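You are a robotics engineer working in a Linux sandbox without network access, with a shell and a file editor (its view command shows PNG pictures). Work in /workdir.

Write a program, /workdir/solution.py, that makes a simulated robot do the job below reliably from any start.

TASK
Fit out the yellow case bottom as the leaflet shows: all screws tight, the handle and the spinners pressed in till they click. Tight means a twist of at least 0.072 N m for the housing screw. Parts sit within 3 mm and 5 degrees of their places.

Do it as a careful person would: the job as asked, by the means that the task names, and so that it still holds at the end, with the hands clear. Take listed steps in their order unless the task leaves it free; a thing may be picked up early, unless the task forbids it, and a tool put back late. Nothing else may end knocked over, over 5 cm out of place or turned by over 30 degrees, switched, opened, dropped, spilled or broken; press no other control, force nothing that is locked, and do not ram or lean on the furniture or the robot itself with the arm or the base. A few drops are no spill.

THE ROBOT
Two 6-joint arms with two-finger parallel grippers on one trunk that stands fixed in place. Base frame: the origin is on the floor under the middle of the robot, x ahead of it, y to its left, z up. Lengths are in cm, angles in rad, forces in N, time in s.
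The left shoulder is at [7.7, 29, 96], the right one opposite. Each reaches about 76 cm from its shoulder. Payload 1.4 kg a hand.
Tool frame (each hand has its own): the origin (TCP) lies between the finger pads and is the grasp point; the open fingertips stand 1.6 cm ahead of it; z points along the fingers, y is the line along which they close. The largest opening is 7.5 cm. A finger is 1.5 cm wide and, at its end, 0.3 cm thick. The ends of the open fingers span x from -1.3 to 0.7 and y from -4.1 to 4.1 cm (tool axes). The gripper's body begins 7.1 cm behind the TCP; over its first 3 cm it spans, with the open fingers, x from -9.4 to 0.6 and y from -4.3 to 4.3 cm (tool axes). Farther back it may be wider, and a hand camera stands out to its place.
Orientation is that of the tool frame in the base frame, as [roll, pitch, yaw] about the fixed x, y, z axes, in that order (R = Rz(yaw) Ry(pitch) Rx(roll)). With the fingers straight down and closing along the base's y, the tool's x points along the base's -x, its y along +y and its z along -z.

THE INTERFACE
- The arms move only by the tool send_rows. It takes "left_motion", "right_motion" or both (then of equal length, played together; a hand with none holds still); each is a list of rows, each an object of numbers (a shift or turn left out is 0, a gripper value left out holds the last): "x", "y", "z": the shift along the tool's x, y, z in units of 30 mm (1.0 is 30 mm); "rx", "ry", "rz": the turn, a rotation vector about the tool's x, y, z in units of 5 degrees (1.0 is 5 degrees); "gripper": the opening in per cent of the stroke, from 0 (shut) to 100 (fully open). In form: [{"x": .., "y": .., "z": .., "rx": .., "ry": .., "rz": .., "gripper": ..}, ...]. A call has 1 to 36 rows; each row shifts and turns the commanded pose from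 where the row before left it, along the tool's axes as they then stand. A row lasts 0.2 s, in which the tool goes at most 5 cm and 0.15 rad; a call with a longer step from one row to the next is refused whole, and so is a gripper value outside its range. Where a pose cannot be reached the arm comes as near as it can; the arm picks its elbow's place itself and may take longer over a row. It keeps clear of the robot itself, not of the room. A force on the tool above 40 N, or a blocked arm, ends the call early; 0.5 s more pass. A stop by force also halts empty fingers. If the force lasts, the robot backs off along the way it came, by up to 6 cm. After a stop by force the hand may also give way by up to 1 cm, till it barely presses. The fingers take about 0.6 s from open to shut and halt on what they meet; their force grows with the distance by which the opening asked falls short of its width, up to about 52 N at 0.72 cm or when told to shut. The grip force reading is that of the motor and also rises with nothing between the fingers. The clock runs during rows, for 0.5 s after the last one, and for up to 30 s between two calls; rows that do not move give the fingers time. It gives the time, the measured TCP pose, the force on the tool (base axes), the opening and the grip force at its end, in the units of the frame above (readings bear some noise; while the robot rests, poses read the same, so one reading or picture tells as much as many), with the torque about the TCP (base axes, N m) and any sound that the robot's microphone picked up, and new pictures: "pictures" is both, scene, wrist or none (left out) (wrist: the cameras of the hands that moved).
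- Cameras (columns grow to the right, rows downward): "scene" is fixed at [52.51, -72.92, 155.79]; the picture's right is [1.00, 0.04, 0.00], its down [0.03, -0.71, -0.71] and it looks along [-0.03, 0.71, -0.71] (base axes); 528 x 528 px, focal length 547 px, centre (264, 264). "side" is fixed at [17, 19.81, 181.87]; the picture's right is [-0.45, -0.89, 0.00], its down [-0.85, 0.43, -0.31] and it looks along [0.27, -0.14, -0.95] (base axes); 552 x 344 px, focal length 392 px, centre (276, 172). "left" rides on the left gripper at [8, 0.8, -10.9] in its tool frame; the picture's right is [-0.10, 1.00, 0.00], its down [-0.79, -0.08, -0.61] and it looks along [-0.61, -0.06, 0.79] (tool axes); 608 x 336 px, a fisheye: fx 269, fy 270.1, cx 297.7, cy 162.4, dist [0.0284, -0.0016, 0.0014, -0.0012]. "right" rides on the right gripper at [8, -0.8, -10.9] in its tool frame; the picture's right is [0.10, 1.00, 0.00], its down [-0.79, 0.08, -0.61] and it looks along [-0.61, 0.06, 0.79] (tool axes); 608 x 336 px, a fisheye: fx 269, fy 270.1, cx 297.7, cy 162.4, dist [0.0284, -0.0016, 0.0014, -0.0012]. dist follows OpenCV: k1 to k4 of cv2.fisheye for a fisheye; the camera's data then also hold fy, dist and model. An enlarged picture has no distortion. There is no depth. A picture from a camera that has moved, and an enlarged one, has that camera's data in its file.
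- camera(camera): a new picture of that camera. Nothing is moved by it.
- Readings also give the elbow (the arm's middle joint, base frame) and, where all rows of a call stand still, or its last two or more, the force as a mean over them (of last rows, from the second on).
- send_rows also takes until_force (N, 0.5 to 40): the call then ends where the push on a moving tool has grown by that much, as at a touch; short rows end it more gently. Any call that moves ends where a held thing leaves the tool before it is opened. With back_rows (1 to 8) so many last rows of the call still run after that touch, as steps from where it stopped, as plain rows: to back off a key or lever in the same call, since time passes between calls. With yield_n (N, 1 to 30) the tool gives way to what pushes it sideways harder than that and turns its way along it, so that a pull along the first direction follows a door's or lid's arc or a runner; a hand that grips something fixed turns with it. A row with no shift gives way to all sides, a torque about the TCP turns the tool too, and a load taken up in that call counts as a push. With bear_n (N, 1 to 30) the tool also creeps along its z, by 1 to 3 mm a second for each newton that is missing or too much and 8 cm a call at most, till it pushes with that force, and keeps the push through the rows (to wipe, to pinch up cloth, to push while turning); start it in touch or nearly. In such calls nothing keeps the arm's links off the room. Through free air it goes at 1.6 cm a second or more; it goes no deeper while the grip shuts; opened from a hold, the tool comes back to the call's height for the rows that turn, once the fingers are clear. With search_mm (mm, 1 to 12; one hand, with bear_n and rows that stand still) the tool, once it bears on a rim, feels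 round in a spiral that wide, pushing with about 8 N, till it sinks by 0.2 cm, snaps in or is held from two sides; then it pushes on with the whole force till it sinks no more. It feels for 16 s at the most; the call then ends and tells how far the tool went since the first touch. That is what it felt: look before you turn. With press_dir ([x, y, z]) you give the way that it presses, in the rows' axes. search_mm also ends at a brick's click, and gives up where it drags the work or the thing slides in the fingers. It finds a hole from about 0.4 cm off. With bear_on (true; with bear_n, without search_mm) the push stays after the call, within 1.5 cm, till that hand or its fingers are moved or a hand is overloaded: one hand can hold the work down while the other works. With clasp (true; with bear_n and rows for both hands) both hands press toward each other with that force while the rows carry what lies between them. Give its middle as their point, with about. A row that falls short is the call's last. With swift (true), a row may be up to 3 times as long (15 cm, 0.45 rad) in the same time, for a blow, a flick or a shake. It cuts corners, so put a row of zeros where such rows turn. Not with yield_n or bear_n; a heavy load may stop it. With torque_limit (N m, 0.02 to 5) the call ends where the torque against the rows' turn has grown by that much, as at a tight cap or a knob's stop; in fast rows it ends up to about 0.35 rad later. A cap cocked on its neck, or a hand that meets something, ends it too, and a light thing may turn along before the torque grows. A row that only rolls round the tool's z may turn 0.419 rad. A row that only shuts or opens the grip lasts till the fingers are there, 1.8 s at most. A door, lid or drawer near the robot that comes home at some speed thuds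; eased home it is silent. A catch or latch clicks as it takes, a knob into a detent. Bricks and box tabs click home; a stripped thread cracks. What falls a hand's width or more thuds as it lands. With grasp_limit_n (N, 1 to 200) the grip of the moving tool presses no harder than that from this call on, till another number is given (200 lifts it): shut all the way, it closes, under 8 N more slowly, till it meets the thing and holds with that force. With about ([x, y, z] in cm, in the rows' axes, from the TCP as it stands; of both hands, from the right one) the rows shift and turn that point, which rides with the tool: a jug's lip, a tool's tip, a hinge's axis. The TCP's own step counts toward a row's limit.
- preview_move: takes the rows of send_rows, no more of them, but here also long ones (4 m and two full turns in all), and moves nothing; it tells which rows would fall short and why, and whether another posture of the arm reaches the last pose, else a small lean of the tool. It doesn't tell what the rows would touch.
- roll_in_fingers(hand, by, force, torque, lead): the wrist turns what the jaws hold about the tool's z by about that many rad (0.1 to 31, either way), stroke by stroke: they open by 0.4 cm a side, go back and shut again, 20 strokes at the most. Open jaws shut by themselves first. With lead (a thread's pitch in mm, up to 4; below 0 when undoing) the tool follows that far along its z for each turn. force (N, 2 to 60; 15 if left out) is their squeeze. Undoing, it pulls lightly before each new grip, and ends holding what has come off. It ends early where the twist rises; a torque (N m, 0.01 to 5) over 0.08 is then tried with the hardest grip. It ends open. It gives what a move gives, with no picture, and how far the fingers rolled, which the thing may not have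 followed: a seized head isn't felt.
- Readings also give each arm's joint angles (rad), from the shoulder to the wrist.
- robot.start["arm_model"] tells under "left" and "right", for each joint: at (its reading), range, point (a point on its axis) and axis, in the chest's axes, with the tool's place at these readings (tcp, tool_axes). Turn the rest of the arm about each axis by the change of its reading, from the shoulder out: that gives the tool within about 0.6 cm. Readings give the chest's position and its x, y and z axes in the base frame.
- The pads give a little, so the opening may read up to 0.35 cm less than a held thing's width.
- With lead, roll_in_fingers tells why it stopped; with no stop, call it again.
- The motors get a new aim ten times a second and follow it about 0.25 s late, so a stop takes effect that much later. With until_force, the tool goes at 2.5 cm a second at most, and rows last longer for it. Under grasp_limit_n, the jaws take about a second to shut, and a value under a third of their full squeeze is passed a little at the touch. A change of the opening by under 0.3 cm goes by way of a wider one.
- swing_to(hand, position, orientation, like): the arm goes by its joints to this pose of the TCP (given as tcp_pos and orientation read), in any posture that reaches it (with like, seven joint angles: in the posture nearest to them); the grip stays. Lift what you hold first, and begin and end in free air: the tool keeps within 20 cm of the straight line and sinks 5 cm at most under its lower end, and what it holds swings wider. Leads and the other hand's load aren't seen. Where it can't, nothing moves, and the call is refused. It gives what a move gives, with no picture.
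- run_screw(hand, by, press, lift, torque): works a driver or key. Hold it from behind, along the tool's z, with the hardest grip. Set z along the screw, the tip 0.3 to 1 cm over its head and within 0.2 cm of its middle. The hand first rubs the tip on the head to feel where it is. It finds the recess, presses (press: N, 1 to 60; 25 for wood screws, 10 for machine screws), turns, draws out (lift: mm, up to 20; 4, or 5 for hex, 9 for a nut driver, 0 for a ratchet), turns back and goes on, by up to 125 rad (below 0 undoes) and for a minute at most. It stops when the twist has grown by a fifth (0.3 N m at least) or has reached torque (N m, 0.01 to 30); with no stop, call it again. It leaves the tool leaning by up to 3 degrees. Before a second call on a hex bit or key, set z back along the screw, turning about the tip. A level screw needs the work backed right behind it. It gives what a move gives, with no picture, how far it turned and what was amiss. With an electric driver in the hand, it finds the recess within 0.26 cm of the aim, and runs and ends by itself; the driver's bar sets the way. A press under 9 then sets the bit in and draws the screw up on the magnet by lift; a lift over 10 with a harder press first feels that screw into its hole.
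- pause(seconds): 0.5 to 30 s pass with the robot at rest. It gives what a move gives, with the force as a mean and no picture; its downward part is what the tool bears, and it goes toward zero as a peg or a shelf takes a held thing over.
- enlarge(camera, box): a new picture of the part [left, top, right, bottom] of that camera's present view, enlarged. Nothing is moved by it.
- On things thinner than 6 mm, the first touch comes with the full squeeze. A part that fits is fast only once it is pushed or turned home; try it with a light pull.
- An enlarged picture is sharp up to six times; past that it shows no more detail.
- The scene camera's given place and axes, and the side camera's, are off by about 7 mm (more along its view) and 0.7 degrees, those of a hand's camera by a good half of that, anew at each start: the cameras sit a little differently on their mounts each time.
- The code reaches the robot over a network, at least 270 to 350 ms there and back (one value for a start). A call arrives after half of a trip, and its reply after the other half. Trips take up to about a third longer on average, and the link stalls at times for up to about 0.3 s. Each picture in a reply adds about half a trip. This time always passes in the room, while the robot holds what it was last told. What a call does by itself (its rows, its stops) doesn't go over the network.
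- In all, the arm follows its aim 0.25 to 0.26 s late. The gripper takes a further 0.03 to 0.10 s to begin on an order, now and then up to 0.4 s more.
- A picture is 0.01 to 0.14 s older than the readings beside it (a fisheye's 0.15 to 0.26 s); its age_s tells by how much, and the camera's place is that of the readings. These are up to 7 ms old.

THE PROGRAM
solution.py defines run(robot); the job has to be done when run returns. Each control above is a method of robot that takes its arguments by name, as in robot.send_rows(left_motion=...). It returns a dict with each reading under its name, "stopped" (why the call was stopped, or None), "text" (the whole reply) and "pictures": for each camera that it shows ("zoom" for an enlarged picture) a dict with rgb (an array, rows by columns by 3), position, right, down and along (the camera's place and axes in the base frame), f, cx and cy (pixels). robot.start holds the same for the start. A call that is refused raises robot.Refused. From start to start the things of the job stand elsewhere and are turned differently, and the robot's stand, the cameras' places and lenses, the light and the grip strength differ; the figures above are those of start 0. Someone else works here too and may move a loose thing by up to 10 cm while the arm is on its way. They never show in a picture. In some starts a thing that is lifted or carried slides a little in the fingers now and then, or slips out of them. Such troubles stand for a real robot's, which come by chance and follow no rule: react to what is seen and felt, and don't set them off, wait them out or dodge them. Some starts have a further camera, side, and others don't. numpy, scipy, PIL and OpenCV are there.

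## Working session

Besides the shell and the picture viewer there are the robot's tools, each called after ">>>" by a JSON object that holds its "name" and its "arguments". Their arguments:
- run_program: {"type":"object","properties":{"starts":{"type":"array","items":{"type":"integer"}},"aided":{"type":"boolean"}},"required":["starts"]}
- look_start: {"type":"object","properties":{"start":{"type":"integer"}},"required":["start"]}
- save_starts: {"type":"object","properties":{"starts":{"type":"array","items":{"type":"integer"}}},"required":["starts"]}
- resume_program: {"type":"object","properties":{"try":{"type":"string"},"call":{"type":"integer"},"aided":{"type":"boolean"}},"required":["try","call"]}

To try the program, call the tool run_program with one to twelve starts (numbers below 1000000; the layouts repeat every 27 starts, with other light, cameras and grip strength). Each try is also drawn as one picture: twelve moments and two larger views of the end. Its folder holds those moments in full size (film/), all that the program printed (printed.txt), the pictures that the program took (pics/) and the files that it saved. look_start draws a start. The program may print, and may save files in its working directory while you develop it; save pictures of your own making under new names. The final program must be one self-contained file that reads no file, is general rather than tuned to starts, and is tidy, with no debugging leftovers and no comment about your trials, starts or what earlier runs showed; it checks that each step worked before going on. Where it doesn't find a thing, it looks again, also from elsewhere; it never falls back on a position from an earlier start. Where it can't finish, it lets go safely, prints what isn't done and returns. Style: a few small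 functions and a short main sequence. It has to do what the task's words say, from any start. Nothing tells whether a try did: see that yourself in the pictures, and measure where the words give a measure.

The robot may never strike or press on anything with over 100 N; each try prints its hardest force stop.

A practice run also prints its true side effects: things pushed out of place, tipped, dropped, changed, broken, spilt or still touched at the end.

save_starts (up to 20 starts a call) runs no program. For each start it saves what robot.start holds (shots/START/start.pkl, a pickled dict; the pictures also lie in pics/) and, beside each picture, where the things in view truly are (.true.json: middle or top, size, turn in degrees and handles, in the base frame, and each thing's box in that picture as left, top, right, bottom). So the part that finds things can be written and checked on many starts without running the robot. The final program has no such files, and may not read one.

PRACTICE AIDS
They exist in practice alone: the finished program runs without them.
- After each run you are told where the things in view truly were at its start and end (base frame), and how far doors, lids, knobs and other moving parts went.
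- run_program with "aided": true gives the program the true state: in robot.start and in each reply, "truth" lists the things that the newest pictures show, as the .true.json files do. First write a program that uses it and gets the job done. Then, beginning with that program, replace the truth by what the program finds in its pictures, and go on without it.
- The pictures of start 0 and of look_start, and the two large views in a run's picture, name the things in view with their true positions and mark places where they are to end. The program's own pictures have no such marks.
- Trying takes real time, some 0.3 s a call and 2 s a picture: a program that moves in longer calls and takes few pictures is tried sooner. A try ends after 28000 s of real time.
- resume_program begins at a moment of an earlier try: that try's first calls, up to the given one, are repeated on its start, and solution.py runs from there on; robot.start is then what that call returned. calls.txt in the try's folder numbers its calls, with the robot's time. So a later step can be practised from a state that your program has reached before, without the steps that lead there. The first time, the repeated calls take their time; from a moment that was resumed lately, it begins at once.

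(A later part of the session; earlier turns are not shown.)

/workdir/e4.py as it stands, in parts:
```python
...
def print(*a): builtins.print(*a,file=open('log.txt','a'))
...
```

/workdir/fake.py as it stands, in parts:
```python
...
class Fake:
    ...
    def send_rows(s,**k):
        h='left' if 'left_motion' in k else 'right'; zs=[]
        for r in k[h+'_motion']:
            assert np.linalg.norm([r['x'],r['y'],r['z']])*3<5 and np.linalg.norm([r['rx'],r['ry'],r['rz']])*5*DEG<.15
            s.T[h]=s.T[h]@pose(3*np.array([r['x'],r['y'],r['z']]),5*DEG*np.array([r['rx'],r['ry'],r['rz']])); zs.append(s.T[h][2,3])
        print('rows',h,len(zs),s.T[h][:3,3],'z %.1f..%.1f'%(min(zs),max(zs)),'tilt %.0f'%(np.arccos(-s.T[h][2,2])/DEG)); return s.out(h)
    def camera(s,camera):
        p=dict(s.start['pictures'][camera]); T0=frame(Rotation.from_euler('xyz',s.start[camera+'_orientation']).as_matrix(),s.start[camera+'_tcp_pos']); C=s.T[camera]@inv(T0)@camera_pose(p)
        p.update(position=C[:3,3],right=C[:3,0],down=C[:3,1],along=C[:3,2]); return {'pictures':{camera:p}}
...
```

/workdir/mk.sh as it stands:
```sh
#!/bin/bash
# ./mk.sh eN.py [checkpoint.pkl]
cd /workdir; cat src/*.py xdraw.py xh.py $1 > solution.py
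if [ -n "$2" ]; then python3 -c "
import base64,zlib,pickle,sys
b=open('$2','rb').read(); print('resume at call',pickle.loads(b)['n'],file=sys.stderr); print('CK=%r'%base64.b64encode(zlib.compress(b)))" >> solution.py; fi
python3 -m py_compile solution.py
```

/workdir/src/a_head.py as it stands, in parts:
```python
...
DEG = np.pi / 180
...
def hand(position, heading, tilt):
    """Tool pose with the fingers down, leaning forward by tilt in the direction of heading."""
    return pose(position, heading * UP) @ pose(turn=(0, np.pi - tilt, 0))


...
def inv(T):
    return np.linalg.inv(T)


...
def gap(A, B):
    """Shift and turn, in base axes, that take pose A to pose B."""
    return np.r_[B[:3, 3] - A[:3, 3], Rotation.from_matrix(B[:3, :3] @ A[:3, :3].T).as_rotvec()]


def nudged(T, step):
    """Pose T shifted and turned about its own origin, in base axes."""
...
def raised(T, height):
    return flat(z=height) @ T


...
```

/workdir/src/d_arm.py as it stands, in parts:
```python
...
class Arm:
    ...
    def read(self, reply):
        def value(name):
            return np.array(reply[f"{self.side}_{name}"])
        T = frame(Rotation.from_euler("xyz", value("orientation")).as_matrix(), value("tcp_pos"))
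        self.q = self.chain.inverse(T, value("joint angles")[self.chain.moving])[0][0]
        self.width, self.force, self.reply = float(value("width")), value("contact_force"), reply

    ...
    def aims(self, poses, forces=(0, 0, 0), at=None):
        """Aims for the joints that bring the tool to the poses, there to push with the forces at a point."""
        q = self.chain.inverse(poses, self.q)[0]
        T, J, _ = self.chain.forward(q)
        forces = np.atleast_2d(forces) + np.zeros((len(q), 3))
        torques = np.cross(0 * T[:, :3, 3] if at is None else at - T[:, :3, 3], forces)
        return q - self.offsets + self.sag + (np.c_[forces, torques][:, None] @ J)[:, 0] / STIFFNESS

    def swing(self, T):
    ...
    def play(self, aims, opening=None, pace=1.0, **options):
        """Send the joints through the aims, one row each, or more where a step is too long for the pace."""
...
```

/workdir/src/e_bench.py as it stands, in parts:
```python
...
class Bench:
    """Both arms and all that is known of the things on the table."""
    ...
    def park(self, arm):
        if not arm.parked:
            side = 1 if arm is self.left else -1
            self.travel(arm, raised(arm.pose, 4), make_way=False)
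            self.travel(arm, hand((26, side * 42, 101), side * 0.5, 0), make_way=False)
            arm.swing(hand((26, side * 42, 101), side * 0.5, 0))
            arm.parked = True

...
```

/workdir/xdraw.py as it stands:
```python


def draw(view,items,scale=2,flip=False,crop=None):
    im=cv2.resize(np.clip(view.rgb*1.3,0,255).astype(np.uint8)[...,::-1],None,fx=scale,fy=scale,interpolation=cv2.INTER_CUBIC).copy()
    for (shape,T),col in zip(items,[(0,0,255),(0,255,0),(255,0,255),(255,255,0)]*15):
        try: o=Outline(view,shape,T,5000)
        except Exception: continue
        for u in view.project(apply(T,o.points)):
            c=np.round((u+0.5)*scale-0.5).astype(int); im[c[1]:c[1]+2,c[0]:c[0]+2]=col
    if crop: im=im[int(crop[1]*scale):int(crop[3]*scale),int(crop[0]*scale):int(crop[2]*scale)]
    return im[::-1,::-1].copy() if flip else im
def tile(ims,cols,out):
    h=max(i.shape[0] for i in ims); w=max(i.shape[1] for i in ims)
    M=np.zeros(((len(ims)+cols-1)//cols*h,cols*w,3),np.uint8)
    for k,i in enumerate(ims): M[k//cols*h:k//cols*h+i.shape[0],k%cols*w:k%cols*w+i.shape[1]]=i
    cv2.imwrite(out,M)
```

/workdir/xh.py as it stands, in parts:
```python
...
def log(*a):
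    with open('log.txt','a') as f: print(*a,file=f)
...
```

View /workdir/pics/pl.png

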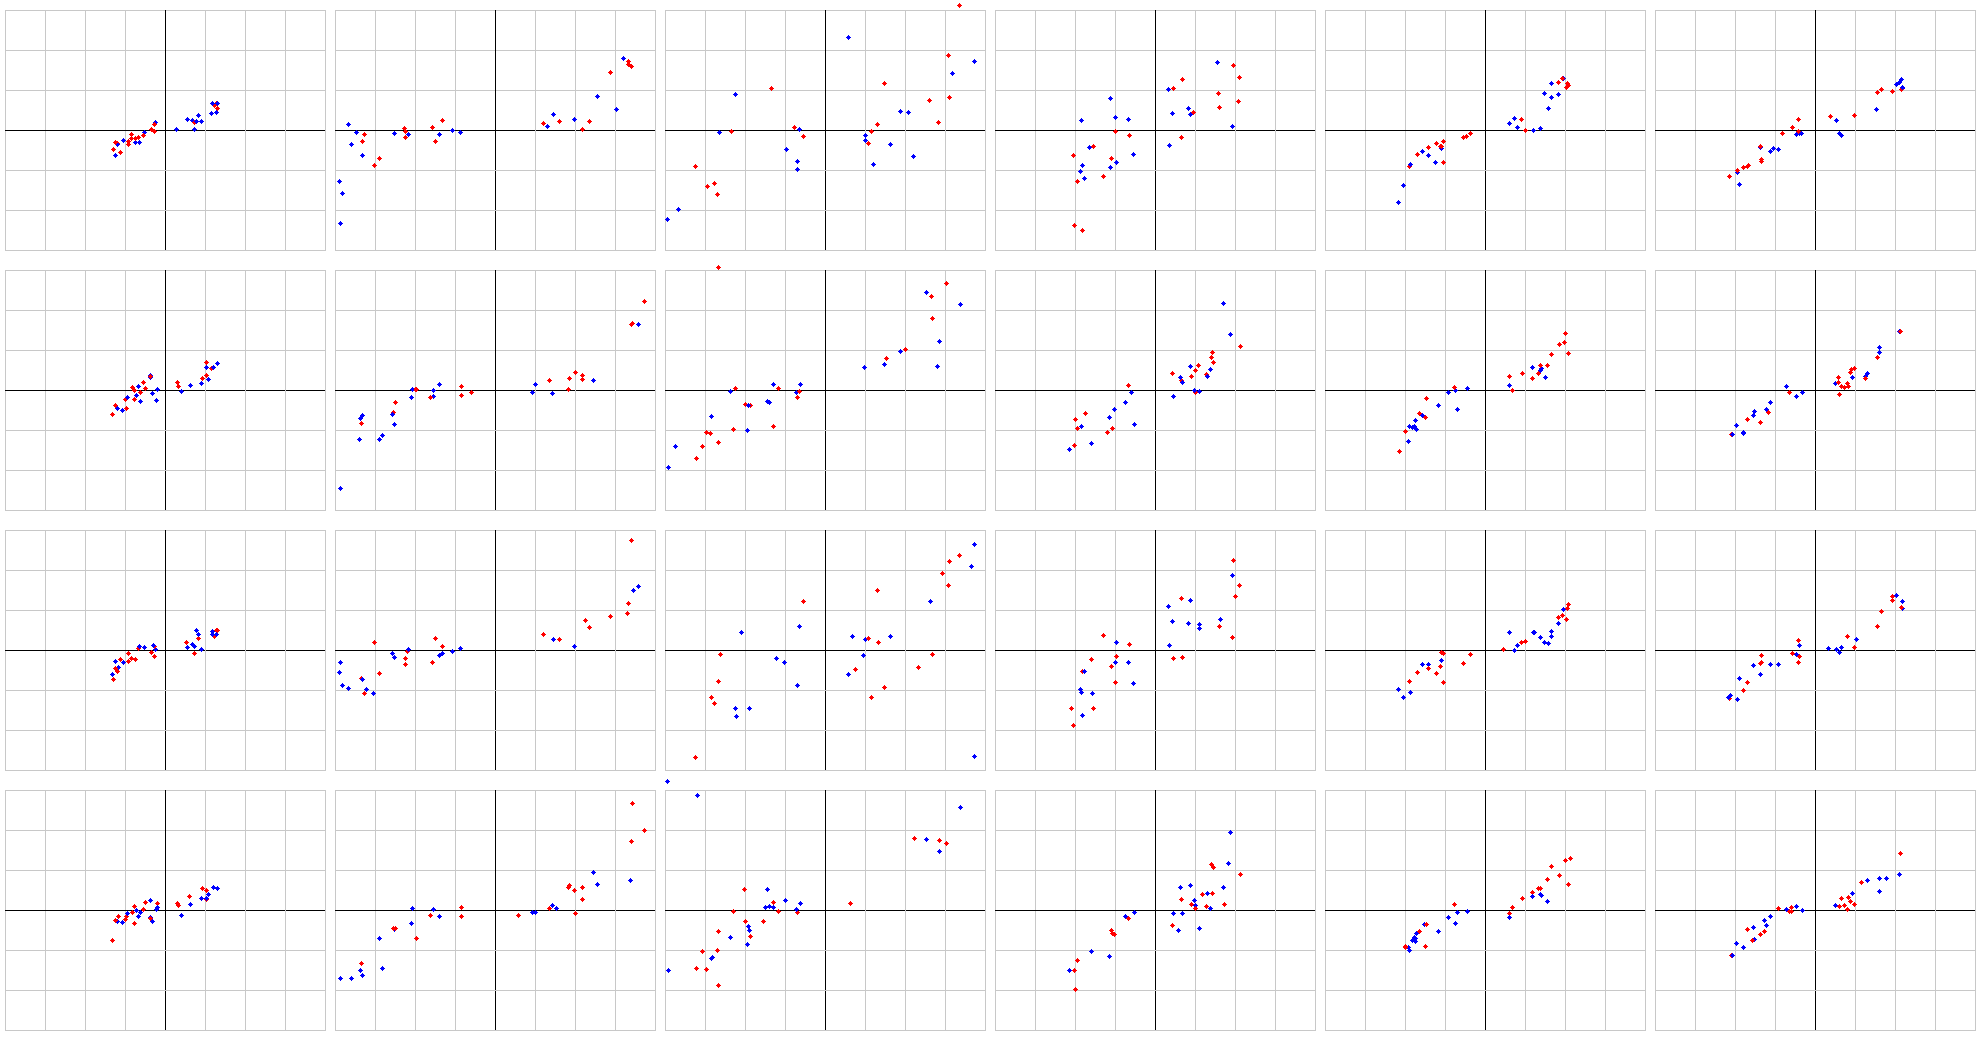

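```bash
cd /workdir && cat > t22.py <<'EOF'
import pickle,numpy as np
np.set_printoptions(precision=2,suppress=True,linewidth=200)
for s in (0,13):
    out=pickle.load(open(f'runs/014_start{s}/out.pkl','rb')); half=len(out)//2
    for p in range(2):
        o=[x for x in out[p*half:(p+1)*half] if x[0]=='pulse']
        A=np.array([x[2] for x in o])*1000; D=np.array([x[3] for x in o])*1000
        for j in (1,2,3):
            X=np.c_[A[1:,1:4],D[1:,[k for k in (1,2,3) if k!=j]],A[:-1,j],D[:-1,j],np.ones(len(A)-1)]
            c=np.linalg.lstsq(X,D[1:,j],rcond=None)[0]; print(s,p,'joint',j,c,'res %.1f of %.1f'%((D[1:,j]-X@c).std(),D[:,j].std()))
        if s==0 and p==0:
            for a,d in list(zip(A,D))[:22]: print(a[1:4].round(),d[1:4].round())
EOF
python3 t22.py
```

```text
0 0 joint 1 [ 0.28  0.2  -0.06 -0.44 -0.1   0.03  0.1   1.89] res 3.2 of 8.6
0 0 joint 2 [ 0.21  0.5   0.48 -0.68 -1.02  0.04 -0.11  1.12] res 4.5 of 12.9
0 0 joint 3 [ 0.03  0.3   0.56 -0.06 -0.53 -0.05  0.15  0.25] res 3.1 of 10.0
[15. -7.  3.] [ 4. -8. 10.]
[ 33.  -5. -19.] [ 17.  -2. -13.]
[20. -6. -5.] [ 3.  0. -6.]
[ 29. -28.  16.] [ 14. -13.   6.]
[-36.  37. -10.] [-4. 17.  3.]
[-13. -27.   5.] [  2. -34.  10.]
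[-11.  21. -18.] [-0.  4. -9.]
[-16.  28.   7.] [ 1.  2. 13.]
[-38. -22. -11.] [-16.   9.  -9.]
[ 24. -32. -11.] [ 2. -9. -7.]
[-39.   6.  19.] [-23.  23.   1.]
[ 22. -13. -18.] [  0.  10. -25.]
[ 30. -26.   4.] [ 5. -1. -4.]
[34. -8. 10.] [16.  1.  4.]
[ 13. -10.   8.] [ 1. -5.  5.]
[ 33. -27.  21.] [ 16. -16.  13.]
[-37.  -7. -19.] [  1. -10. -10.]
[-15. -29.  21.] [ -3. -14.   7.]
[-39.  32.   9.] [-13.  14.   4.]
[16. 12. 20.] [ 2. -0. 16.]
[-14.  10.  16.] [-1. -3. 17.]
[ 12. -23. -13.] [  2.  -0. -12.]
0 1 joint 1 [ 0.31  0.18 -0.15 -0.35  0.05 -0.01 -0.11  2.19] res 4.2 of 8.7
0 1 joint 2 [ 0.07  0.52  0.31 -0.26 -0.72  0.08 -0.16  3.93] res 3.3 of 11.8
0 1 joint 3 [ 0.02  0.29  0.53 -0.02 -0.5  -0.14  0.18  1.55] res 2.7 of 8.2
13 0 joint 1 [ 0.28  0.03 -0.16 -0.02  0.21  0.06 -0.21  3.22] res 3.7 of 8.1
13 0 joint 2 [ 0.01  0.62  0.71 -0.   -1.41 -0.1   0.15 -0.22] res 4.5 of 14.9
13 0 joint 3 [-0.03  0.29  0.55  0.08 -0.46 -0.01 -0.   -0.17] res 2.6 of 10.0
13 1 joint 1 [ 0.34  0.24 -0.14 -0.34 -0.15  0.08 -0.21  2.68] res 3.4 of 9.7
13 1 joint 2 [ 0.1   0.6   0.2  -0.35 -0.54 -0.12  0.27  3.82] res 3.4 of 12.2
13 1 joint 3 [ 0.05  0.34  0.52 -0.19 -0.49  0.1  -0.09  0.51] res 3.2 of 8.2
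```

```bash
cd /workdir && cat > e9.py <<'EOF'
BAND=np.array([7,22,10,8,8,7])/1000
def run(robot):
    bench=Bench(robot); arm=bench.left; rng=np.random.default_rng(0)
    bench.park(bench.right)
    for T0 in (hand((60,14,88),-0.05,30*DEG),hand((48,30,86),0.3,12*DEG),hand((66,8,88),-0.3,45*DEG)):
        arm.swing(T0)
        for mode in (0,1):
          fix=np.zeros(6)
          for k in range(3):
            T=nudged(T0,np.r_[rng.uniform(-1.5,1.5,3),0,0,rng.uniform(-.2,.2)]); arm.play(arm.aims(raised(T,2))); line=[]
            for it in range(5):
                G=T if it<4 else raised(T,-0.4)
                top,mid,low=arm.aims(np.array([raised(G,.6),raised(G,.3),G])); s=np.sign(low-top); s[[0,4,5]]=1
                if mode==1: s[2]=-s[3]
                lag=s*BAND+fix
                arm.play([top-s*(BAND+.006)]*2+[top+lag,mid+lag,low+lag,low+lag,low])
                line.append(gap(G,arm.pose)[:3]*10); fix=fix+(0.8 if it else 1)*(low-arm.q)
            log(mode,s[1:4],'mm',*[np.round(l,1) for l in line],'lag',np.round(lag*1000),'dq',np.round((low-top)[1:4]*1000))
EOF
./mk.sh e9.py
```

```text
(no output)
```

>>> {"name": "run_program", "arguments": {"starts": [13], "aided": true}}

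```text
start 13: the program ran to its end; ended at 239 s after 118 calls; force stops 0; side effects: none; picture: runs/015_start13/film.png
truly, at the start (base frame, cm): case bottom middle [55.7, 1.4, 76.6], turned -92.0 degrees; swivel bush middle [46.6, -19.5, 75.2], turned -88.0 degrees; swivel bush middle [46.7, -23.5, 75.2], turned -88.0 degrees; wheel housing middle [54.9, 27.5, 75.1], turned -84.0 degrees; wheel housing middle [49.3, 38.5, 75.1], turned 126.0 degrees; swivel bush middle [46.8, -27.5, 75.2], turned -88.0 degrees; wheel housing middle [67.1, 28.6, 75.1], turned -89.0 degrees; swivel bush middle [46.9, -31.5, 75.2], turned -88.0 degrees; wheel housing middle [68.3, 37.8, 75.1], turned 92.0 degrees; housing screw middle [38.4, -20.9, 75.2], turned -97.0 degrees; twin spinner middle [56.6, -21.9, 78.3], turned -112.0 degrees; housing screw middle [37.9, -24.9, 75.2], turned -97.0 degrees; twin spinner middle [53.3, -30.3, 78.3], turned -112.0 degrees; housing screw middle [37.5, -28.8, 75.2], turned -97.0 degrees; twin spinner middle [65.0, -25.3, 78.3], turned -112.0 degrees; housing screw middle [37.0, -32.8, 75.2], turned -97.0 degrees
truly, at the end (base frame, cm): case bottom middle [55.7, 1.4, 76.6], turned -92.0 degrees; swivel bush middle [46.6, -19.5, 75.2], turned -88.0 degrees; swivel bush middle [46.7, -23.5, 75.2], turned -88.0 degrees; wheel housing middle [54.9, 27.5, 75.1], turned -84.0 degrees; wheel housing middle [49.3, 38.5, 75.1], turned 126.0 degrees; swivel bush middle [46.8, -27.5, 75.2], turned -88.0 degrees; wheel housing middle [67.1, 28.6, 75.1], turned -89.0 degrees; swivel bush middle [46.9, -31.5, 75.2], turned -88.0 degrees; wheel housing middle [68.3, 37.8, 75.1], turned 92.0 degrees; housing screw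 middle [38.4, -20.9, 75.2], turned -97.0 degrees; twin spinner middle [56.6, -21.9, 78.3], turned -112.0 degrees; housing screw middle [37.9, -24.9, 75.2], turned -97.0 degrees; twin spinner middle [53.3, -30.3, 78.3], turned -112.0 degrees; housing screw middle [37.5, -28.8, 75.2], turned -97.0 degrees; twin spinner middle [65.0, -25.3, 78.3], turned -112.0 degrees; housing screw middle [37.0, -32.8, 75.2], turned -97.0 degrees
```

```bash
cd /workdir && cat runs/015_start13/log.txt
```

```text
0 [ 1.  1. -1.] mm [-0.2  1.3  0.7] [-0.9  1.2 -4.8] [ 0.1 -0.6 -2. ] [-0.3 -0.8 -2.5] [-1.   1.2  0.4] lag [  7.   4.  22. -19.   4.   8.] dq [  2.  19. -22.]
0 [-1.  1. -1.] mm [ 0.2 -1.1  3.9] [-0.7 -0.2  1.1] [ 0.8 -0.7 -3. ] [ 0.8 -0.5 -0.7] [-0.1  1.4  1.2] lag [  6. -36.  22. -19.   7.   5.] dq [ -1.  25. -24.]
0 [ 1.  1. -1.] mm [0.5 0.4 0.9] [-0.6 -1.9  0.7] [-1.4  0.9 -1.7] [ 0.4 -1.1  1.3] [-1.6  0.3 -2.9] lag [  7.  14.  18. -21.  10.   5.] dq [  1.  22. -23.]
1 [-1.  1. -1.] mm [-1.7  0.5 -1.2] [ 0.9  0.3 -0.7] [-0.1  2.  -6.1] [ 2.1 -1.4  6.8] [-0.5  0.8 -3.8] lag [  8. -28.  18. -12.   5.   8.] dq [ -3.  30. -27.]
1 [ 1.  1. -1.] mm [-0.2 -0.6 -0.6] [-0.3  1.6 -0.5] [ 0.2 -0.3  0.3] [1.8 1.6 0.5] [-1.8 -0.6 -2.7] lag [14. 12. 12. -5. 10. 11.] dq [  0.  23. -24.]
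1 [ 1.  1. -1.] mm [ 1.9 -0.5  2.4] [-1.2 -0.1 -3.8] [-0.3 -0.1 -0.5] [-0.1 -1.6  1.5] [-0.2  0.4 -0.2] lag [  8.   4.  21. -13.   6.   8.] dq [  2.  21. -22.]
0 [ 1.  1. -1.] mm [-3.2 -0.5 -3.6] [0.6 0.4 1.4] [ 1.2  0.8 -0.5] [ 0.1 -0.8 -0.7] [-1.7 -0.3  1.8] lag [  8.  14.   9. -10.  10.   5.] dq [  6.  15. -21.]
0 [ 1.  1. -1.] mm [ 0.2  1.  -0.8] [ 0.3  0.5 -0.3] [-2.4  1.  -0.4] [ 1.9 -0.5  0.3] [-0.7  0.4  1.8] lag [11. 19.  2. -8. 10.  9.] dq [  6.  14. -21.]
0 [ 1.  1. -1.] mm [-1.5  0.4 -4.8] [ 1.2 -1.   3.1] [ 0.1 -0.4  0. ] [-1.  -0.6 -0.5] [-0.7  1.4  0.5] lag [ 8. 20. -4. -8.  8.  6.] dq [  7.  13. -21.]
1 [ 1.  1. -1.] mm [-1.6 -0.2 -1.8] [-0.6  0.1 -2.5] [-1.1  0.8  1.2] [-0.3  1.1 -0.3] [-0.5 -0.2 -1.7] lag [10. 21. -1. -7.  7.  8.] dq [  6.  15. -21.]
1 [ 1.  1. -1.] mm [ 1.4 -0.7  2.8] [-2.6  1.5  0.2] [-0.6  0.1  0.4] [-0.4 -0.1 -1.8] [1.4 0.5 0.4] lag [ 13.  20.   2. -18.  11.  10.] dq [  7.  14. -21.]
1 [ 1.  1. -1.] mm [ 0.2 -0.5 -0.5] [-0.7 -0.4  0.4] [-1.7  0.5 -0.2] [ 0.9 -0.9 -0.1] [-0.3  0.2 -1.2] lag [  8.  21.  -1. -16.   4.   9.] dq [  8.  13. -20.]
0 [ 1.  1. -1.] mm [-1.   1.5 -3.4] [1.5 0.5 0.9] [-1.5 -0.4 -0.6] [ 2.2 -0.1  0.7] [-2.9  0.6 -5.3] lag [  9.  11.  24. -19.   6.   7.] dq [  3.  18. -21.]
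0 [-1.  1. -1.] mm [-0.9 -0.1  1.7] [-0.9  1.6 -8.4] [-0.5 -1.2 -0.1] [-2.8  0.1 -9. ] [-0.8 -1.5 -2.8] lag [  7. -14. -66.  27.   4.   5.] dq [ -4.  31. -28.]
0 [ 1.  1. -1.] mm [-0.6  1.7 -6.6] [-0.7  0.3  0.8] [ 1.6 -0.7  3.7] [-0.2  0.6 -1.1] [ 2.2 -0.9  4.5] lag [  8.  11. -45.   8.   7.   8.] dq [  4.  17. -21.]
1 [ 1.  1. -1.] mm [-0.   0.3 -0.4] [-1.3  2.6 -2.7] [-0.7  0.  -1.7] [1.  0.3 1.5] [-1.  -0.3 -1.8] lag [ 11.  16.  17. -22.  10.   6.] dq [  3.  17. -21.]
1 [ 1.  1. -1.] mm [ 0.1 -0.1 -2.1] [ 0.6 -0.9  2.6] [ 0.6 -0.4  0.5] [ 0.6  0.5 -3. ] [-0.2  0.3 -0.2] lag [ 9. 14.  4. -1.  5.  7.] dq [  4.  17. -20.]
1 [ 1.  1. -1.] mm [ 0.2 -2.   5.3] [ 0.   0.1 -1.9] [-0.2  0.  -3.2] [-0.7  1.5  1.1] [-0.7  1.2 -8. ] lag [ 9. 18.  4. -4.  7.  6.] dq [  0.  24. -24.]
```

```bash
cd /workdir && cat > e9.py <<'EOF'
D={'D1':((6,18,-18,10,10,10),np.linspace(2,0,12)),'D2':((7,28,-14,9,9,8),np.r_[np.linspace(2,.5,11),0]),'D3':((7,28,-28,9,9,8),np.r_[np.linspace(2,.5,11),0]),
   'D4':((7,28,-14,9,9,8),np.r_[[1.4]*9,1,.5,0]),'D5':((7,28,0,9,9,8),np.r_[np.linspace(2,.5,11),0]),'D6':((7,30,-25,-12,9,8),np.r_[np.linspace(2,.5,11),0])}
def run(robot):
    bench=Bench(robot); arm=bench.left; rng=np.random.default_rng(0)
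    bench.park(bench.right)
    for T0 in (hand((60,14,86),-0.05,30*DEG),hand((48,30,84),0.3,12*DEG)):
        arm.swing(T0)
        for name,(band,levels) in D.items():
            E=[];Q=[]
            for k in range(8):
                T=nudged(T0,np.r_[rng.uniform(-.8,.8,3),0,0,rng.uniform(-.05,.05)]); q=arm.aims(T)[0]
                arm.play(q+np.outer(levels*(-1.)**np.arange(len(levels)),band)/1000); E.append(gap(T,arm.pose)[:3]*10); Q.append((arm.q-q)*1000)
            log(name,'mean',np.mean(E,0).round(1),'sd',np.std(E,0).round(1),'q mean',np.mean(Q,0).round(),'sd',np.std(Q,0).round(1))
EOF
./mk.sh e9.py
```

```text
(no output)
```

>>> {"name": "run_program", "arguments": {"starts": [13,4], "aided": true}}

```text
start 13: the program ran to its end; ended at 338 s after 104 calls; force stops 0; side effects: none; picture: runs/016_start13/film.png
truly, at the start (base frame, cm): case bottom middle [55.7, 1.4, 76.6], turned -92.0 degrees; swivel bush middle [46.6, -19.5, 75.2], turned -88.0 degrees; swivel bush middle [46.7, -23.5, 75.2], turned -88.0 degrees; wheel housing middle [54.9, 27.5, 75.1], turned -84.0 degrees; wheel housing middle [49.3, 38.5, 75.1], turned 126.0 degrees; swivel bush middle [46.8, -27.5, 75.2], turned -88.0 degrees; wheel housing middle [67.1, 28.6, 75.1], turned -89.0 degrees; swivel bush middle [46.9, -31.5, 75.2], turned -88.0 degrees; wheel housing middle [68.3, 37.8, 75.1], turned 92.0 degrees; housing screw middle [38.4, -20.9, 75.2], turned -97.0 degrees; twin spinner middle [56.6, -21.9, 78.3], turned -112.0 degrees; housing screw middle [37.9, -24.9, 75.2], turned -97.0 degrees; twin spinner middle [53.3, -30.3, 78.3], turned -112.0 degrees; housing screw middle [37.5, -28.8, 75.2], turned -97.0 degrees; twin spinner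 middle [65.0, -25.3, 78.3], turned -112.0 degrees; housing screw middle [37.0, -32.8, 75.2], turned -97.0 degrees
truly, at the end (base frame, cm): case bottom middle [55.7, 1.4, 76.6], turned -92.0 degrees; swivel bush middle [46.6, -19.5, 75.2], turned -88.0 degrees; swivel bush middle [46.7, -23.5, 75.2], turned -88.0 degrees; wheel housing middle [54.9, 27.5, 75.1], turned -84.0 degrees; wheel housing middle [49.3, 38.5, 75.1], turned 126.0 degrees; swivel bush middle [46.8, -27.5, 75.2], turned -88.0 degrees; wheel housing middle [67.1, 28.6, 75.1], turned -89.0 degrees; swivel bush middle [46.9, -31.5, 75.2], turned -88.0 degrees; wheel housing middle [68.3, 37.8, 75.1], turned 92.0 degrees; housing screw middle [38.4, -20.9, 75.2], turned -97.0 degrees; twin spinner middle [56.6, -21.9, 78.3], turned -112.0 degrees; housing screw middle [37.9, -24.9, 75.2], turned -97.0 degrees; twin spinner middle [53.3, -30.3, 78.3], turned -112.0 degrees; housing screw middle [37.5, -28.8, 75.2], turned -97.0 degrees; twin spinner middle [65.0, -25.3, 78.3], turned -112.0 degrees; housing screw middle [37.0, -32.8, 75.2], turned -97.0 degrees

start 4: the program ran to its end; ended at 340 s after 104 calls; force stops 0; side effects: none; picture: runs/016_start4/film.png
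truly, at the start (base frame, cm): case bottom middle [56.1, 3.3, 76.6], turned -93.0 degrees; swivel bush middle [47.8, -18.7, 75.2], turned -91.0 degrees; swivel bush middle [47.7, -22.7, 75.2], turned -91.0 degrees; wheel housing middle [50.0, 30.6, 75.1], turned -120.0 degrees; wheel housing middle [54.3, 41.8, 75.1], turned 105.0 degrees; swivel bush middle [47.6, -26.7, 75.2], turned -91.0 degrees; wheel housing middle [59.8, 26.6, 75.1], turned -93.0 degrees; swivel bush middle [47.5, -30.7, 75.2], turned -91.0 degrees; wheel housing middle [68.6, 37.4, 75.1], turned 113.0 degrees; housing screw middle [40.3, -24.7, 75.2], turned -101.0 degrees; twin spinner middle [53.7, -26.3, 78.3], turned -83.0 degrees; housing screw middle [39.5, -28.6, 75.2], turned -101.0 degrees; twin spinner middle [54.7, -35.3, 78.3], turned -83.0 degrees; housing screw middle [38.8, -32.5, 75.2], turned -101.0 degrees; twin spinner middle [62.6, -25.3, 78.3], turned -83.0 degrees; housing screw middle [38.0, -36.4, 75.2], turned -101.0 degrees
truly, at the end (base frame, cm): case bottom middle [56.1, 3.3, 76.6], turned -93.0 degrees; swivel bush middle [47.8, -18.7, 75.2], turned -91.0 degrees; swivel bush middle [47.7, -22.7, 75.2], turned -91.0 degrees; wheel housing middle [50.0, 30.6, 75.1], turned -120.0 degrees; wheel housing middle [54.3, 41.8, 75.1], turned 105.0 degrees; swivel bush middle [47.6, -26.7, 75.2], turned -91.0 degrees; wheel housing middle [59.8, 26.6, 75.1], turned -93.0 degrees; swivel bush middle [47.5, -30.7, 75.2], turned -91.0 degrees; wheel housing middle [68.6, 37.4, 75.1], turned 113.0 degrees; housing screw middle [40.3, -24.7, 75.2], turned -101.0 degrees; twin spinner middle [53.7, -26.3, 78.3], turned -83.0 degrees; housing screw middle [39.5, -28.6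, 75.2], turned -101.0 degrees; twin spinner middle [54.7, -35.3, 78.3], turned -83.0 degrees; housing screw middle [38.8, -32.5, 75.2], turned -101.0 degrees; twin spinner middle [62.6, -25.3, 78.3], turned -83.0 degrees; housing screw middle [38.0, -36.4, 75.2], turned -101.0 degrees
```

```bash
cd /workdir && cat runs/016_start*/log.txt
```

```text
D1 mean [-0.8 -0.3 -2.4] sd [0.6 0.6 2. ] q mean [ 1.  4. -0.  1.  1.  0.] sd [1.4 4.  4.2 2.1 1.8 1.3]
D2 mean [-0.4 -0.5 -0.6] sd [1.  0.9 2.6] q mean [ 2.  4. -7.  7.  1. -1.] sd [1.5 5.5 6.7 4.1 1.7 2.2]
D3 mean [-0.5 -0.8 -1. ] sd [0.8 0.7 2. ] q mean [ 2.  4. -5.  5.  1.  0.] sd [1.4 3.5 5.6 4.5 1.  1.5]
D4 mean [-1.1 -0.6 -2.7] sd [0.7 0.8 1.8] q mean [ 2.  4.  2. -0.  1. -1.] sd [1.6 5.2 8.2 6.7 1.3 1.9]
D5 mean [-1.7 -0.5 -3.7] sd [0.6 0.9 1.5] q mean [ 2.  4.  4. -0.  2.  0.] sd [1.6 4.4 9.1 8.5 1.4 1.7]
D6 mean [-0.7 -1.  -3.1] sd [0.8 0.9 0.8] q mean [ 2.  7. -3.  2.  1.  1.] sd [2.1 2.3 4.2 4.  1.6 2.6]
D1 mean [-1.5 -0.4 -1.4] sd [0.6 0.4 0.5] q mean [ 1. -0.  6. -2.  0.  0.] sd [1.1 2.1 2.9 2.7 1.1 2.9]
D2 mean [-1.9 -0.2 -1.5] sd [0.5 0.2 0.5] q mean [ 0. -0.  7. -2. -1. -2.] sd [0.4 1.2 3.  3.7 0.8 1.8]
D3 mean [-2.  -0.3 -1.3] sd [0.5 0.3 0.4] q mean [ 0. -2.  8. -2. -2. -1.] sd [0.4 2.1 3.2 2.9 1.3 1.9]
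D4 mean [-4.3  0.3 -1.9] sd [0.6 0.6 0.7] q mean [-1. -6. 19. -5. -0. -3.] sd [1.1 3.5 4.3 3.3 1.5 2.3]
D5 mean [-3.9  0.8 -0.9] sd [0.9 0.6 0.9] q mean [-2. -9. 19. -6. -1. -4.] sd [1.4 3.2 3.9 3.6 1.3 2.1]
D6 mean [-2.5 -0.5 -1.5] sd [1.  0.7 0.7] q mean [ 0. -6. 16. -9. -1. -0.] sd [1.6 2.6 4.  3.4 1.1 2.5]
D1 mean [-0.8 -0.4 -1.3] sd [0.9 0.4 2.6] q mean [ 1.  3. -1.  3.  0. -0.] sd [1.  4.2 6.1 5.2 1.4 1.5]
D2 mean [-0.7 -0.3 -1.6] sd [0.7 0.6 1.9] q mean [ 1.  6. -7.  8.  0. -1.] sd [1.3 3.5 4.8 3.7 1.7 1.6]
D3 mean [-0.3 -0.6 -1.9] sd [1.  0.5 1.8] q mean [ 1.  7. -8.  6.  0. -1.] sd [0.9 3.1 6.9 3.8 1.5 2.2]
D4 mean [-1.  -1.  -2.1] sd [1.1 0.8 1.4] q mean [3. 3. 1. 1. 2. 0.] sd [ 1.3  6.4 10.7  6.6  2.7  2.1]
D5 mean [-0.5 -1.3 -0.6] sd [0.8 0.6 2. ] q mean [ 3.  4. -7.  6.  1. -1.] sd [1.1 4.7 7.2 4.4 1.3 3. ]
D6 mean [-0.4 -1.4 -1.8] sd [0.7 0.6 1. ] q mean [  3.   8. -10.   7.   2.   2.] sd [1.5 2.7 3.7 2.  2.4 2.3]
D1 mean [-1.6 -0.2 -1.7] sd [0.6 0.5 0.9] q mean [ 0.  1.  6. -2. -0.  0.] sd [1.5 2.1 3.  3.  1.4 2. ]
D2 mean [-2.2  0.  -1.1] sd [0.6 0.6 0.4] q mean [-0. -1.  7.  0. -1. -1.] sd [1.5 2.2 4.  2.6 0.9 1.7]
D3 mean [-2.3 -0.2 -1.3] sd [0.3 0.3 0.7] q mean [ 0. -3. 10. -3. -1. -3.] sd [0.9 2.4 2.1 1.7 1.3 1.5]
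D4 mean [-3.8 -0.  -1.8] sd [0.8 0.7 1. ] q mean [-0. -5. 16. -4. -2. -2.] sd [2.1 3.  2.1 3.6 2.3 1.6]
D5 mean [-4.   0.  -1.4] sd [0.9 0.4 0.9] q mean [ 0. -8. 20. -6.  0. -1.] sd [1.  2.7 4.4 2.4 1.1 1.9]
D6 mean [-2.6 -0.6 -1.6] sd [0.6 0.6 0.6] q mean [  1.  -7.  18. -10.   0.   0.] sd [1.3 2.4 4.6 3.1 1.1 1.9]
```

```bash
cd /workdir && cat > e9.py <<'EOF'
def run(robot):
    bench=Bench(robot); arm=bench.left; rng=np.random.default_rng(0)
    bench.park(bench.right); T0=hand((48,30,86),0.3,12*DEG); arm.swing(T0)
    for key,unitv,ix in (('y',30,1),('rz',5,5)):
        arm.read(robot.send_rows(left_motion=[{key:0.5},{},{}]))
        for v in (0.0004,0.004,0.0149,0.0249,0.049):
            P=arm.pose; arm.read(robot.send_rows(left_motion=[{key:v}]*36)); d=gap(np.eye(4),inv(P)@arm.pose)*[10,10,10,57.3,57.3,57.3]
            log(key,v,'expected %.2f got %.2f'%(36*v*unitv,d[ix]))
        arm.swing(T0)
    for band,levels in (((7,28,-14,9,9,8),np.r_[[1.4]*9,1,.5,0]),((6,18,-18,10,10,10),np.linspace(2,0,12))):
        arm.swing(T0)
        for k in range(12):
            q=arm.aims(T0)[0]; arm.play(q+np.outer(levels*(-1.)**np.arange(len(levels)),band)/1000); log(k,(gap(T0,arm.pose)[:3]*10).round(1),((arm.q-q)*1000).round())
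    log(arm.reply['text']); log(list(arm.reply)); log(list(robot.camera(camera='left')))
EOF
./mk.sh e9.py
```

```text
(no output)
```

>>> {"name": "run_program", "arguments": {"starts": [13], "aided": true}}

```text
start 13: the program ran to its end; ended at 180 s after 51 calls; force stops 0; side effects: none; picture: runs/017_start13/film.png
truly, at the start (base frame, cm): case bottom middle [55.7, 1.4, 76.6], turned -92.0 degrees; swivel bush middle [46.6, -19.5, 75.2], turned -88.0 degrees; swivel bush middle [46.7, -23.5, 75.2], turned -88.0 degrees; wheel housing middle [54.9, 27.5, 75.1], turned -84.0 degrees; wheel housing middle [49.3, 38.5, 75.1], turned 126.0 degrees; swivel bush middle [46.8, -27.5, 75.2], turned -88.0 degrees; wheel housing middle [67.1, 28.6, 75.1], turned -89.0 degrees; swivel bush middle [46.9, -31.5, 75.2], turned -88.0 degrees; wheel housing middle [68.3, 37.8, 75.1], turned 92.0 degrees; housing screw middle [38.4, -20.9, 75.2], turned -97.0 degrees; twin spinner middle [56.6, -21.9, 78.3], turned -112.0 degrees; housing screw middle [37.9, -24.9, 75.2], turned -97.0 degrees; twin spinner middle [53.3, -30.3, 78.3], turned -112.0 degrees; housing screw middle [37.5, -28.8, 75.2], turned -97.0 degrees; twin spinner middle [65.0, -25.3, 78.3], turned -112.0 degrees; housing screw middle [37.0, -32.8, 75.2], turned -97.0 degrees
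truly, at the end (base frame, cm): case bottom middle [55.7, 1.4, 76.6], turned -92.0 degrees; swivel bush middle [46.6, -19.5, 75.2], turned -88.0 degrees; swivel bush middle [46.7, -23.5, 75.2], turned -88.0 degrees; wheel housing middle [54.9, 27.5, 75.1], turned -84.0 degrees; wheel housing middle [49.3, 38.5, 75.1], turned 126.0 degrees; swivel bush middle [46.8, -27.5, 75.2], turned -88.0 degrees; wheel housing middle [67.1, 28.6, 75.1], turned -89.0 degrees; swivel bush middle [46.9, -31.5, 75.2], turned -88.0 degrees; wheel housing middle [68.3, 37.8, 75.1], turned 92.0 degrees; housing screw middle [38.4, -20.9, 75.2], turned -97.0 degrees; twin spinner middle [56.6, -21.9, 78.3], turned -112.0 degrees; housing screw middle [37.9, -24.9, 75.2], turned -97.0 degrees; twin spinner middle [53.3, -30.3, 78.3], turned -112.0 degrees; housing screw middle [37.5, -28.8, 75.2], turned -97.0 degrees; twin spinner middle [65.0, -25.3, 78.3], turned -112.0 degrees; housing screw middle [37.0, -32.8, 75.2], turned -97.0 degrees
```

```bash
cd /workdir && cat runs/017_start*/log.txt
```

```text
y 0.0004 expected 0.43 got 0.60
y 0.004 expected 4.32 got 3.23
y 0.0149 expected 16.09 got 16.45
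y 0.0249 expected 26.89 got 25.37
y 0.049 expected 52.92 got 53.55
rz 0.0004 expected 0.07 got 0.00
rz 0.004 expected 0.72 got 0.39
rz 0.0149 expected 2.68 got 2.63
rz 0.0249 expected 4.48 got 4.31
rz 0.049 expected 8.82 got 8.37
0 [-1.4 -0.4 -0.7] [ 1. -1.  5.  0.  0. -2.]
1 [-0.2 -0.2 -1.2] [ 1.  2.  1. -2.  1. -2.]
2 [-0.7 -0.3 -1.1] [ 1.  0.  4. -3.  1. -2.]
3 [-1.7 -0.5 -0.6] [ 1. -3.  7. -1. -1. -2.]
4 [-1.9  0.1 -2.1] [ 1.  3.  4.  2.  2. -2.]
5 [-1.9  0.  -2.2] [ 1.  1.  7. -2.  1. -2.]
6 [-2.3 -0.4 -1.7] [ 2. -0.  7. -0.  1. -3.]
7 [-1.6  0.4 -2.2] [ -0.  -5.  16. -13.   2.  -2.]
8 [-1.8 -0.6 -2.5] [ 2. -0. 10. -6.  2. -1.]
9 [-2.6  1.  -0.6] [-2. -8. 16. -7.  1. -3.]
10 [-3.4 -0.3 -3.6] [  2.  -5.  23. -14.   1.  -5.]
11 [-2.5 -0.1 -3.1] [  1.  -4.  20. -14.   1.  -3.]
0 [ 0.4  0.2 -1.4] [ 0.  4. -1. -2.  1. -1.]
1 [-1.9 -0.2 -1. ] [ 0. -1.  5.  1. -1. -3.]
2 [-1.3 -0.9 -1.5] [ 3. -2.  9. -5.  1. -3.]
3 [-0.8 -0.8 -0.2] [ 2. -1.  3. -0. -0. -1.]
4 [-0.9 -0.6 -2.4] [ 1.  1.  8. -7. -1.  1.]
5 [-1.  -0.6 -1.9] [ 2.  2.  5. -3.  1.  0.]
6 [-2.1 -0.6 -1.8] [ 1. -1.  9. -3. -1. -0.]
7 [-1.1 -1.  -0.9] [ 2. -3.  9. -6. -2.  0.]
8 [-3.5 -0.6 -2.7] [ 1. -5. 19. -9. -1. -4.]
9 [-3.6 -0.4 -2.5] [  1.  -8.  23. -12.  -1.  -0.]
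10 [-3.2 -0.7 -1.3] [ 1. -7. 17. -6. -0.  2.]
11 [-3.1 -0.6 -0.8] [ 1. -8. 16. -5. -2. -2.]
t: 179.5
left_tcp_pos: [47.69, 29.94, 85.92]
left_orientation: [3.142, 0.206, -2.845]
left_contact_force: [-1.2, 0.1, -0.9]
left_ft_torque: [0.0, 0.0, -0.02]
left_width: 7.52
left_grip_force: 0.1
left_joint angles: [-0.005, 0.602, 0.0, 1.504, 0.836, 1.63, 0.286]
left_elbow: [23.04, 30.02, 117.9]
right_tcp_pos: [25.94, -42.02, 100.97]
right_orientation: [-3.142, -0.005, 2.646]
right_contact_force: [-0.1, 0.1, 0.4]
right_ft_torque: [-0.01, 0.04, 0.0]
right_width: 7.52
right_grip_force: 0.0
right_joint angles: [-0.536, 0.026, 0.0, 1.681, 1.438, 1.571, -0.038]
right_elbow: [8.17, -31.44, 122.3]
left joints allow a turn about the tool's z of: [2.443, -1.745]
chest position: [-0.0, 0.0, 95.99]
chest axes: [[1.0, 0.0, 0.0], [0.0, 1.0, 0.0], [0.0, 0.0, 1.0]]
['stopped', 'text', 't', 'left_tcp_pos', 'left_orientation', 'left_contact_force', 'left_ft_torque', 'left_width', 'left_grip_force', 'left_joint angles', 'left_elbow', 'right_tcp_pos', 'right_orientation', 'right_contact_force', 'right_ft_torque', 'right_width', 'right_grip_force', 'right_joint angles', 'right_elbow', "left joints allow a turn about the tool's z of", 'chest position', 'chest axes', 'truth', 'pictures']
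['stopped', 'text', 'taken', 'truth', 'pictures']
```

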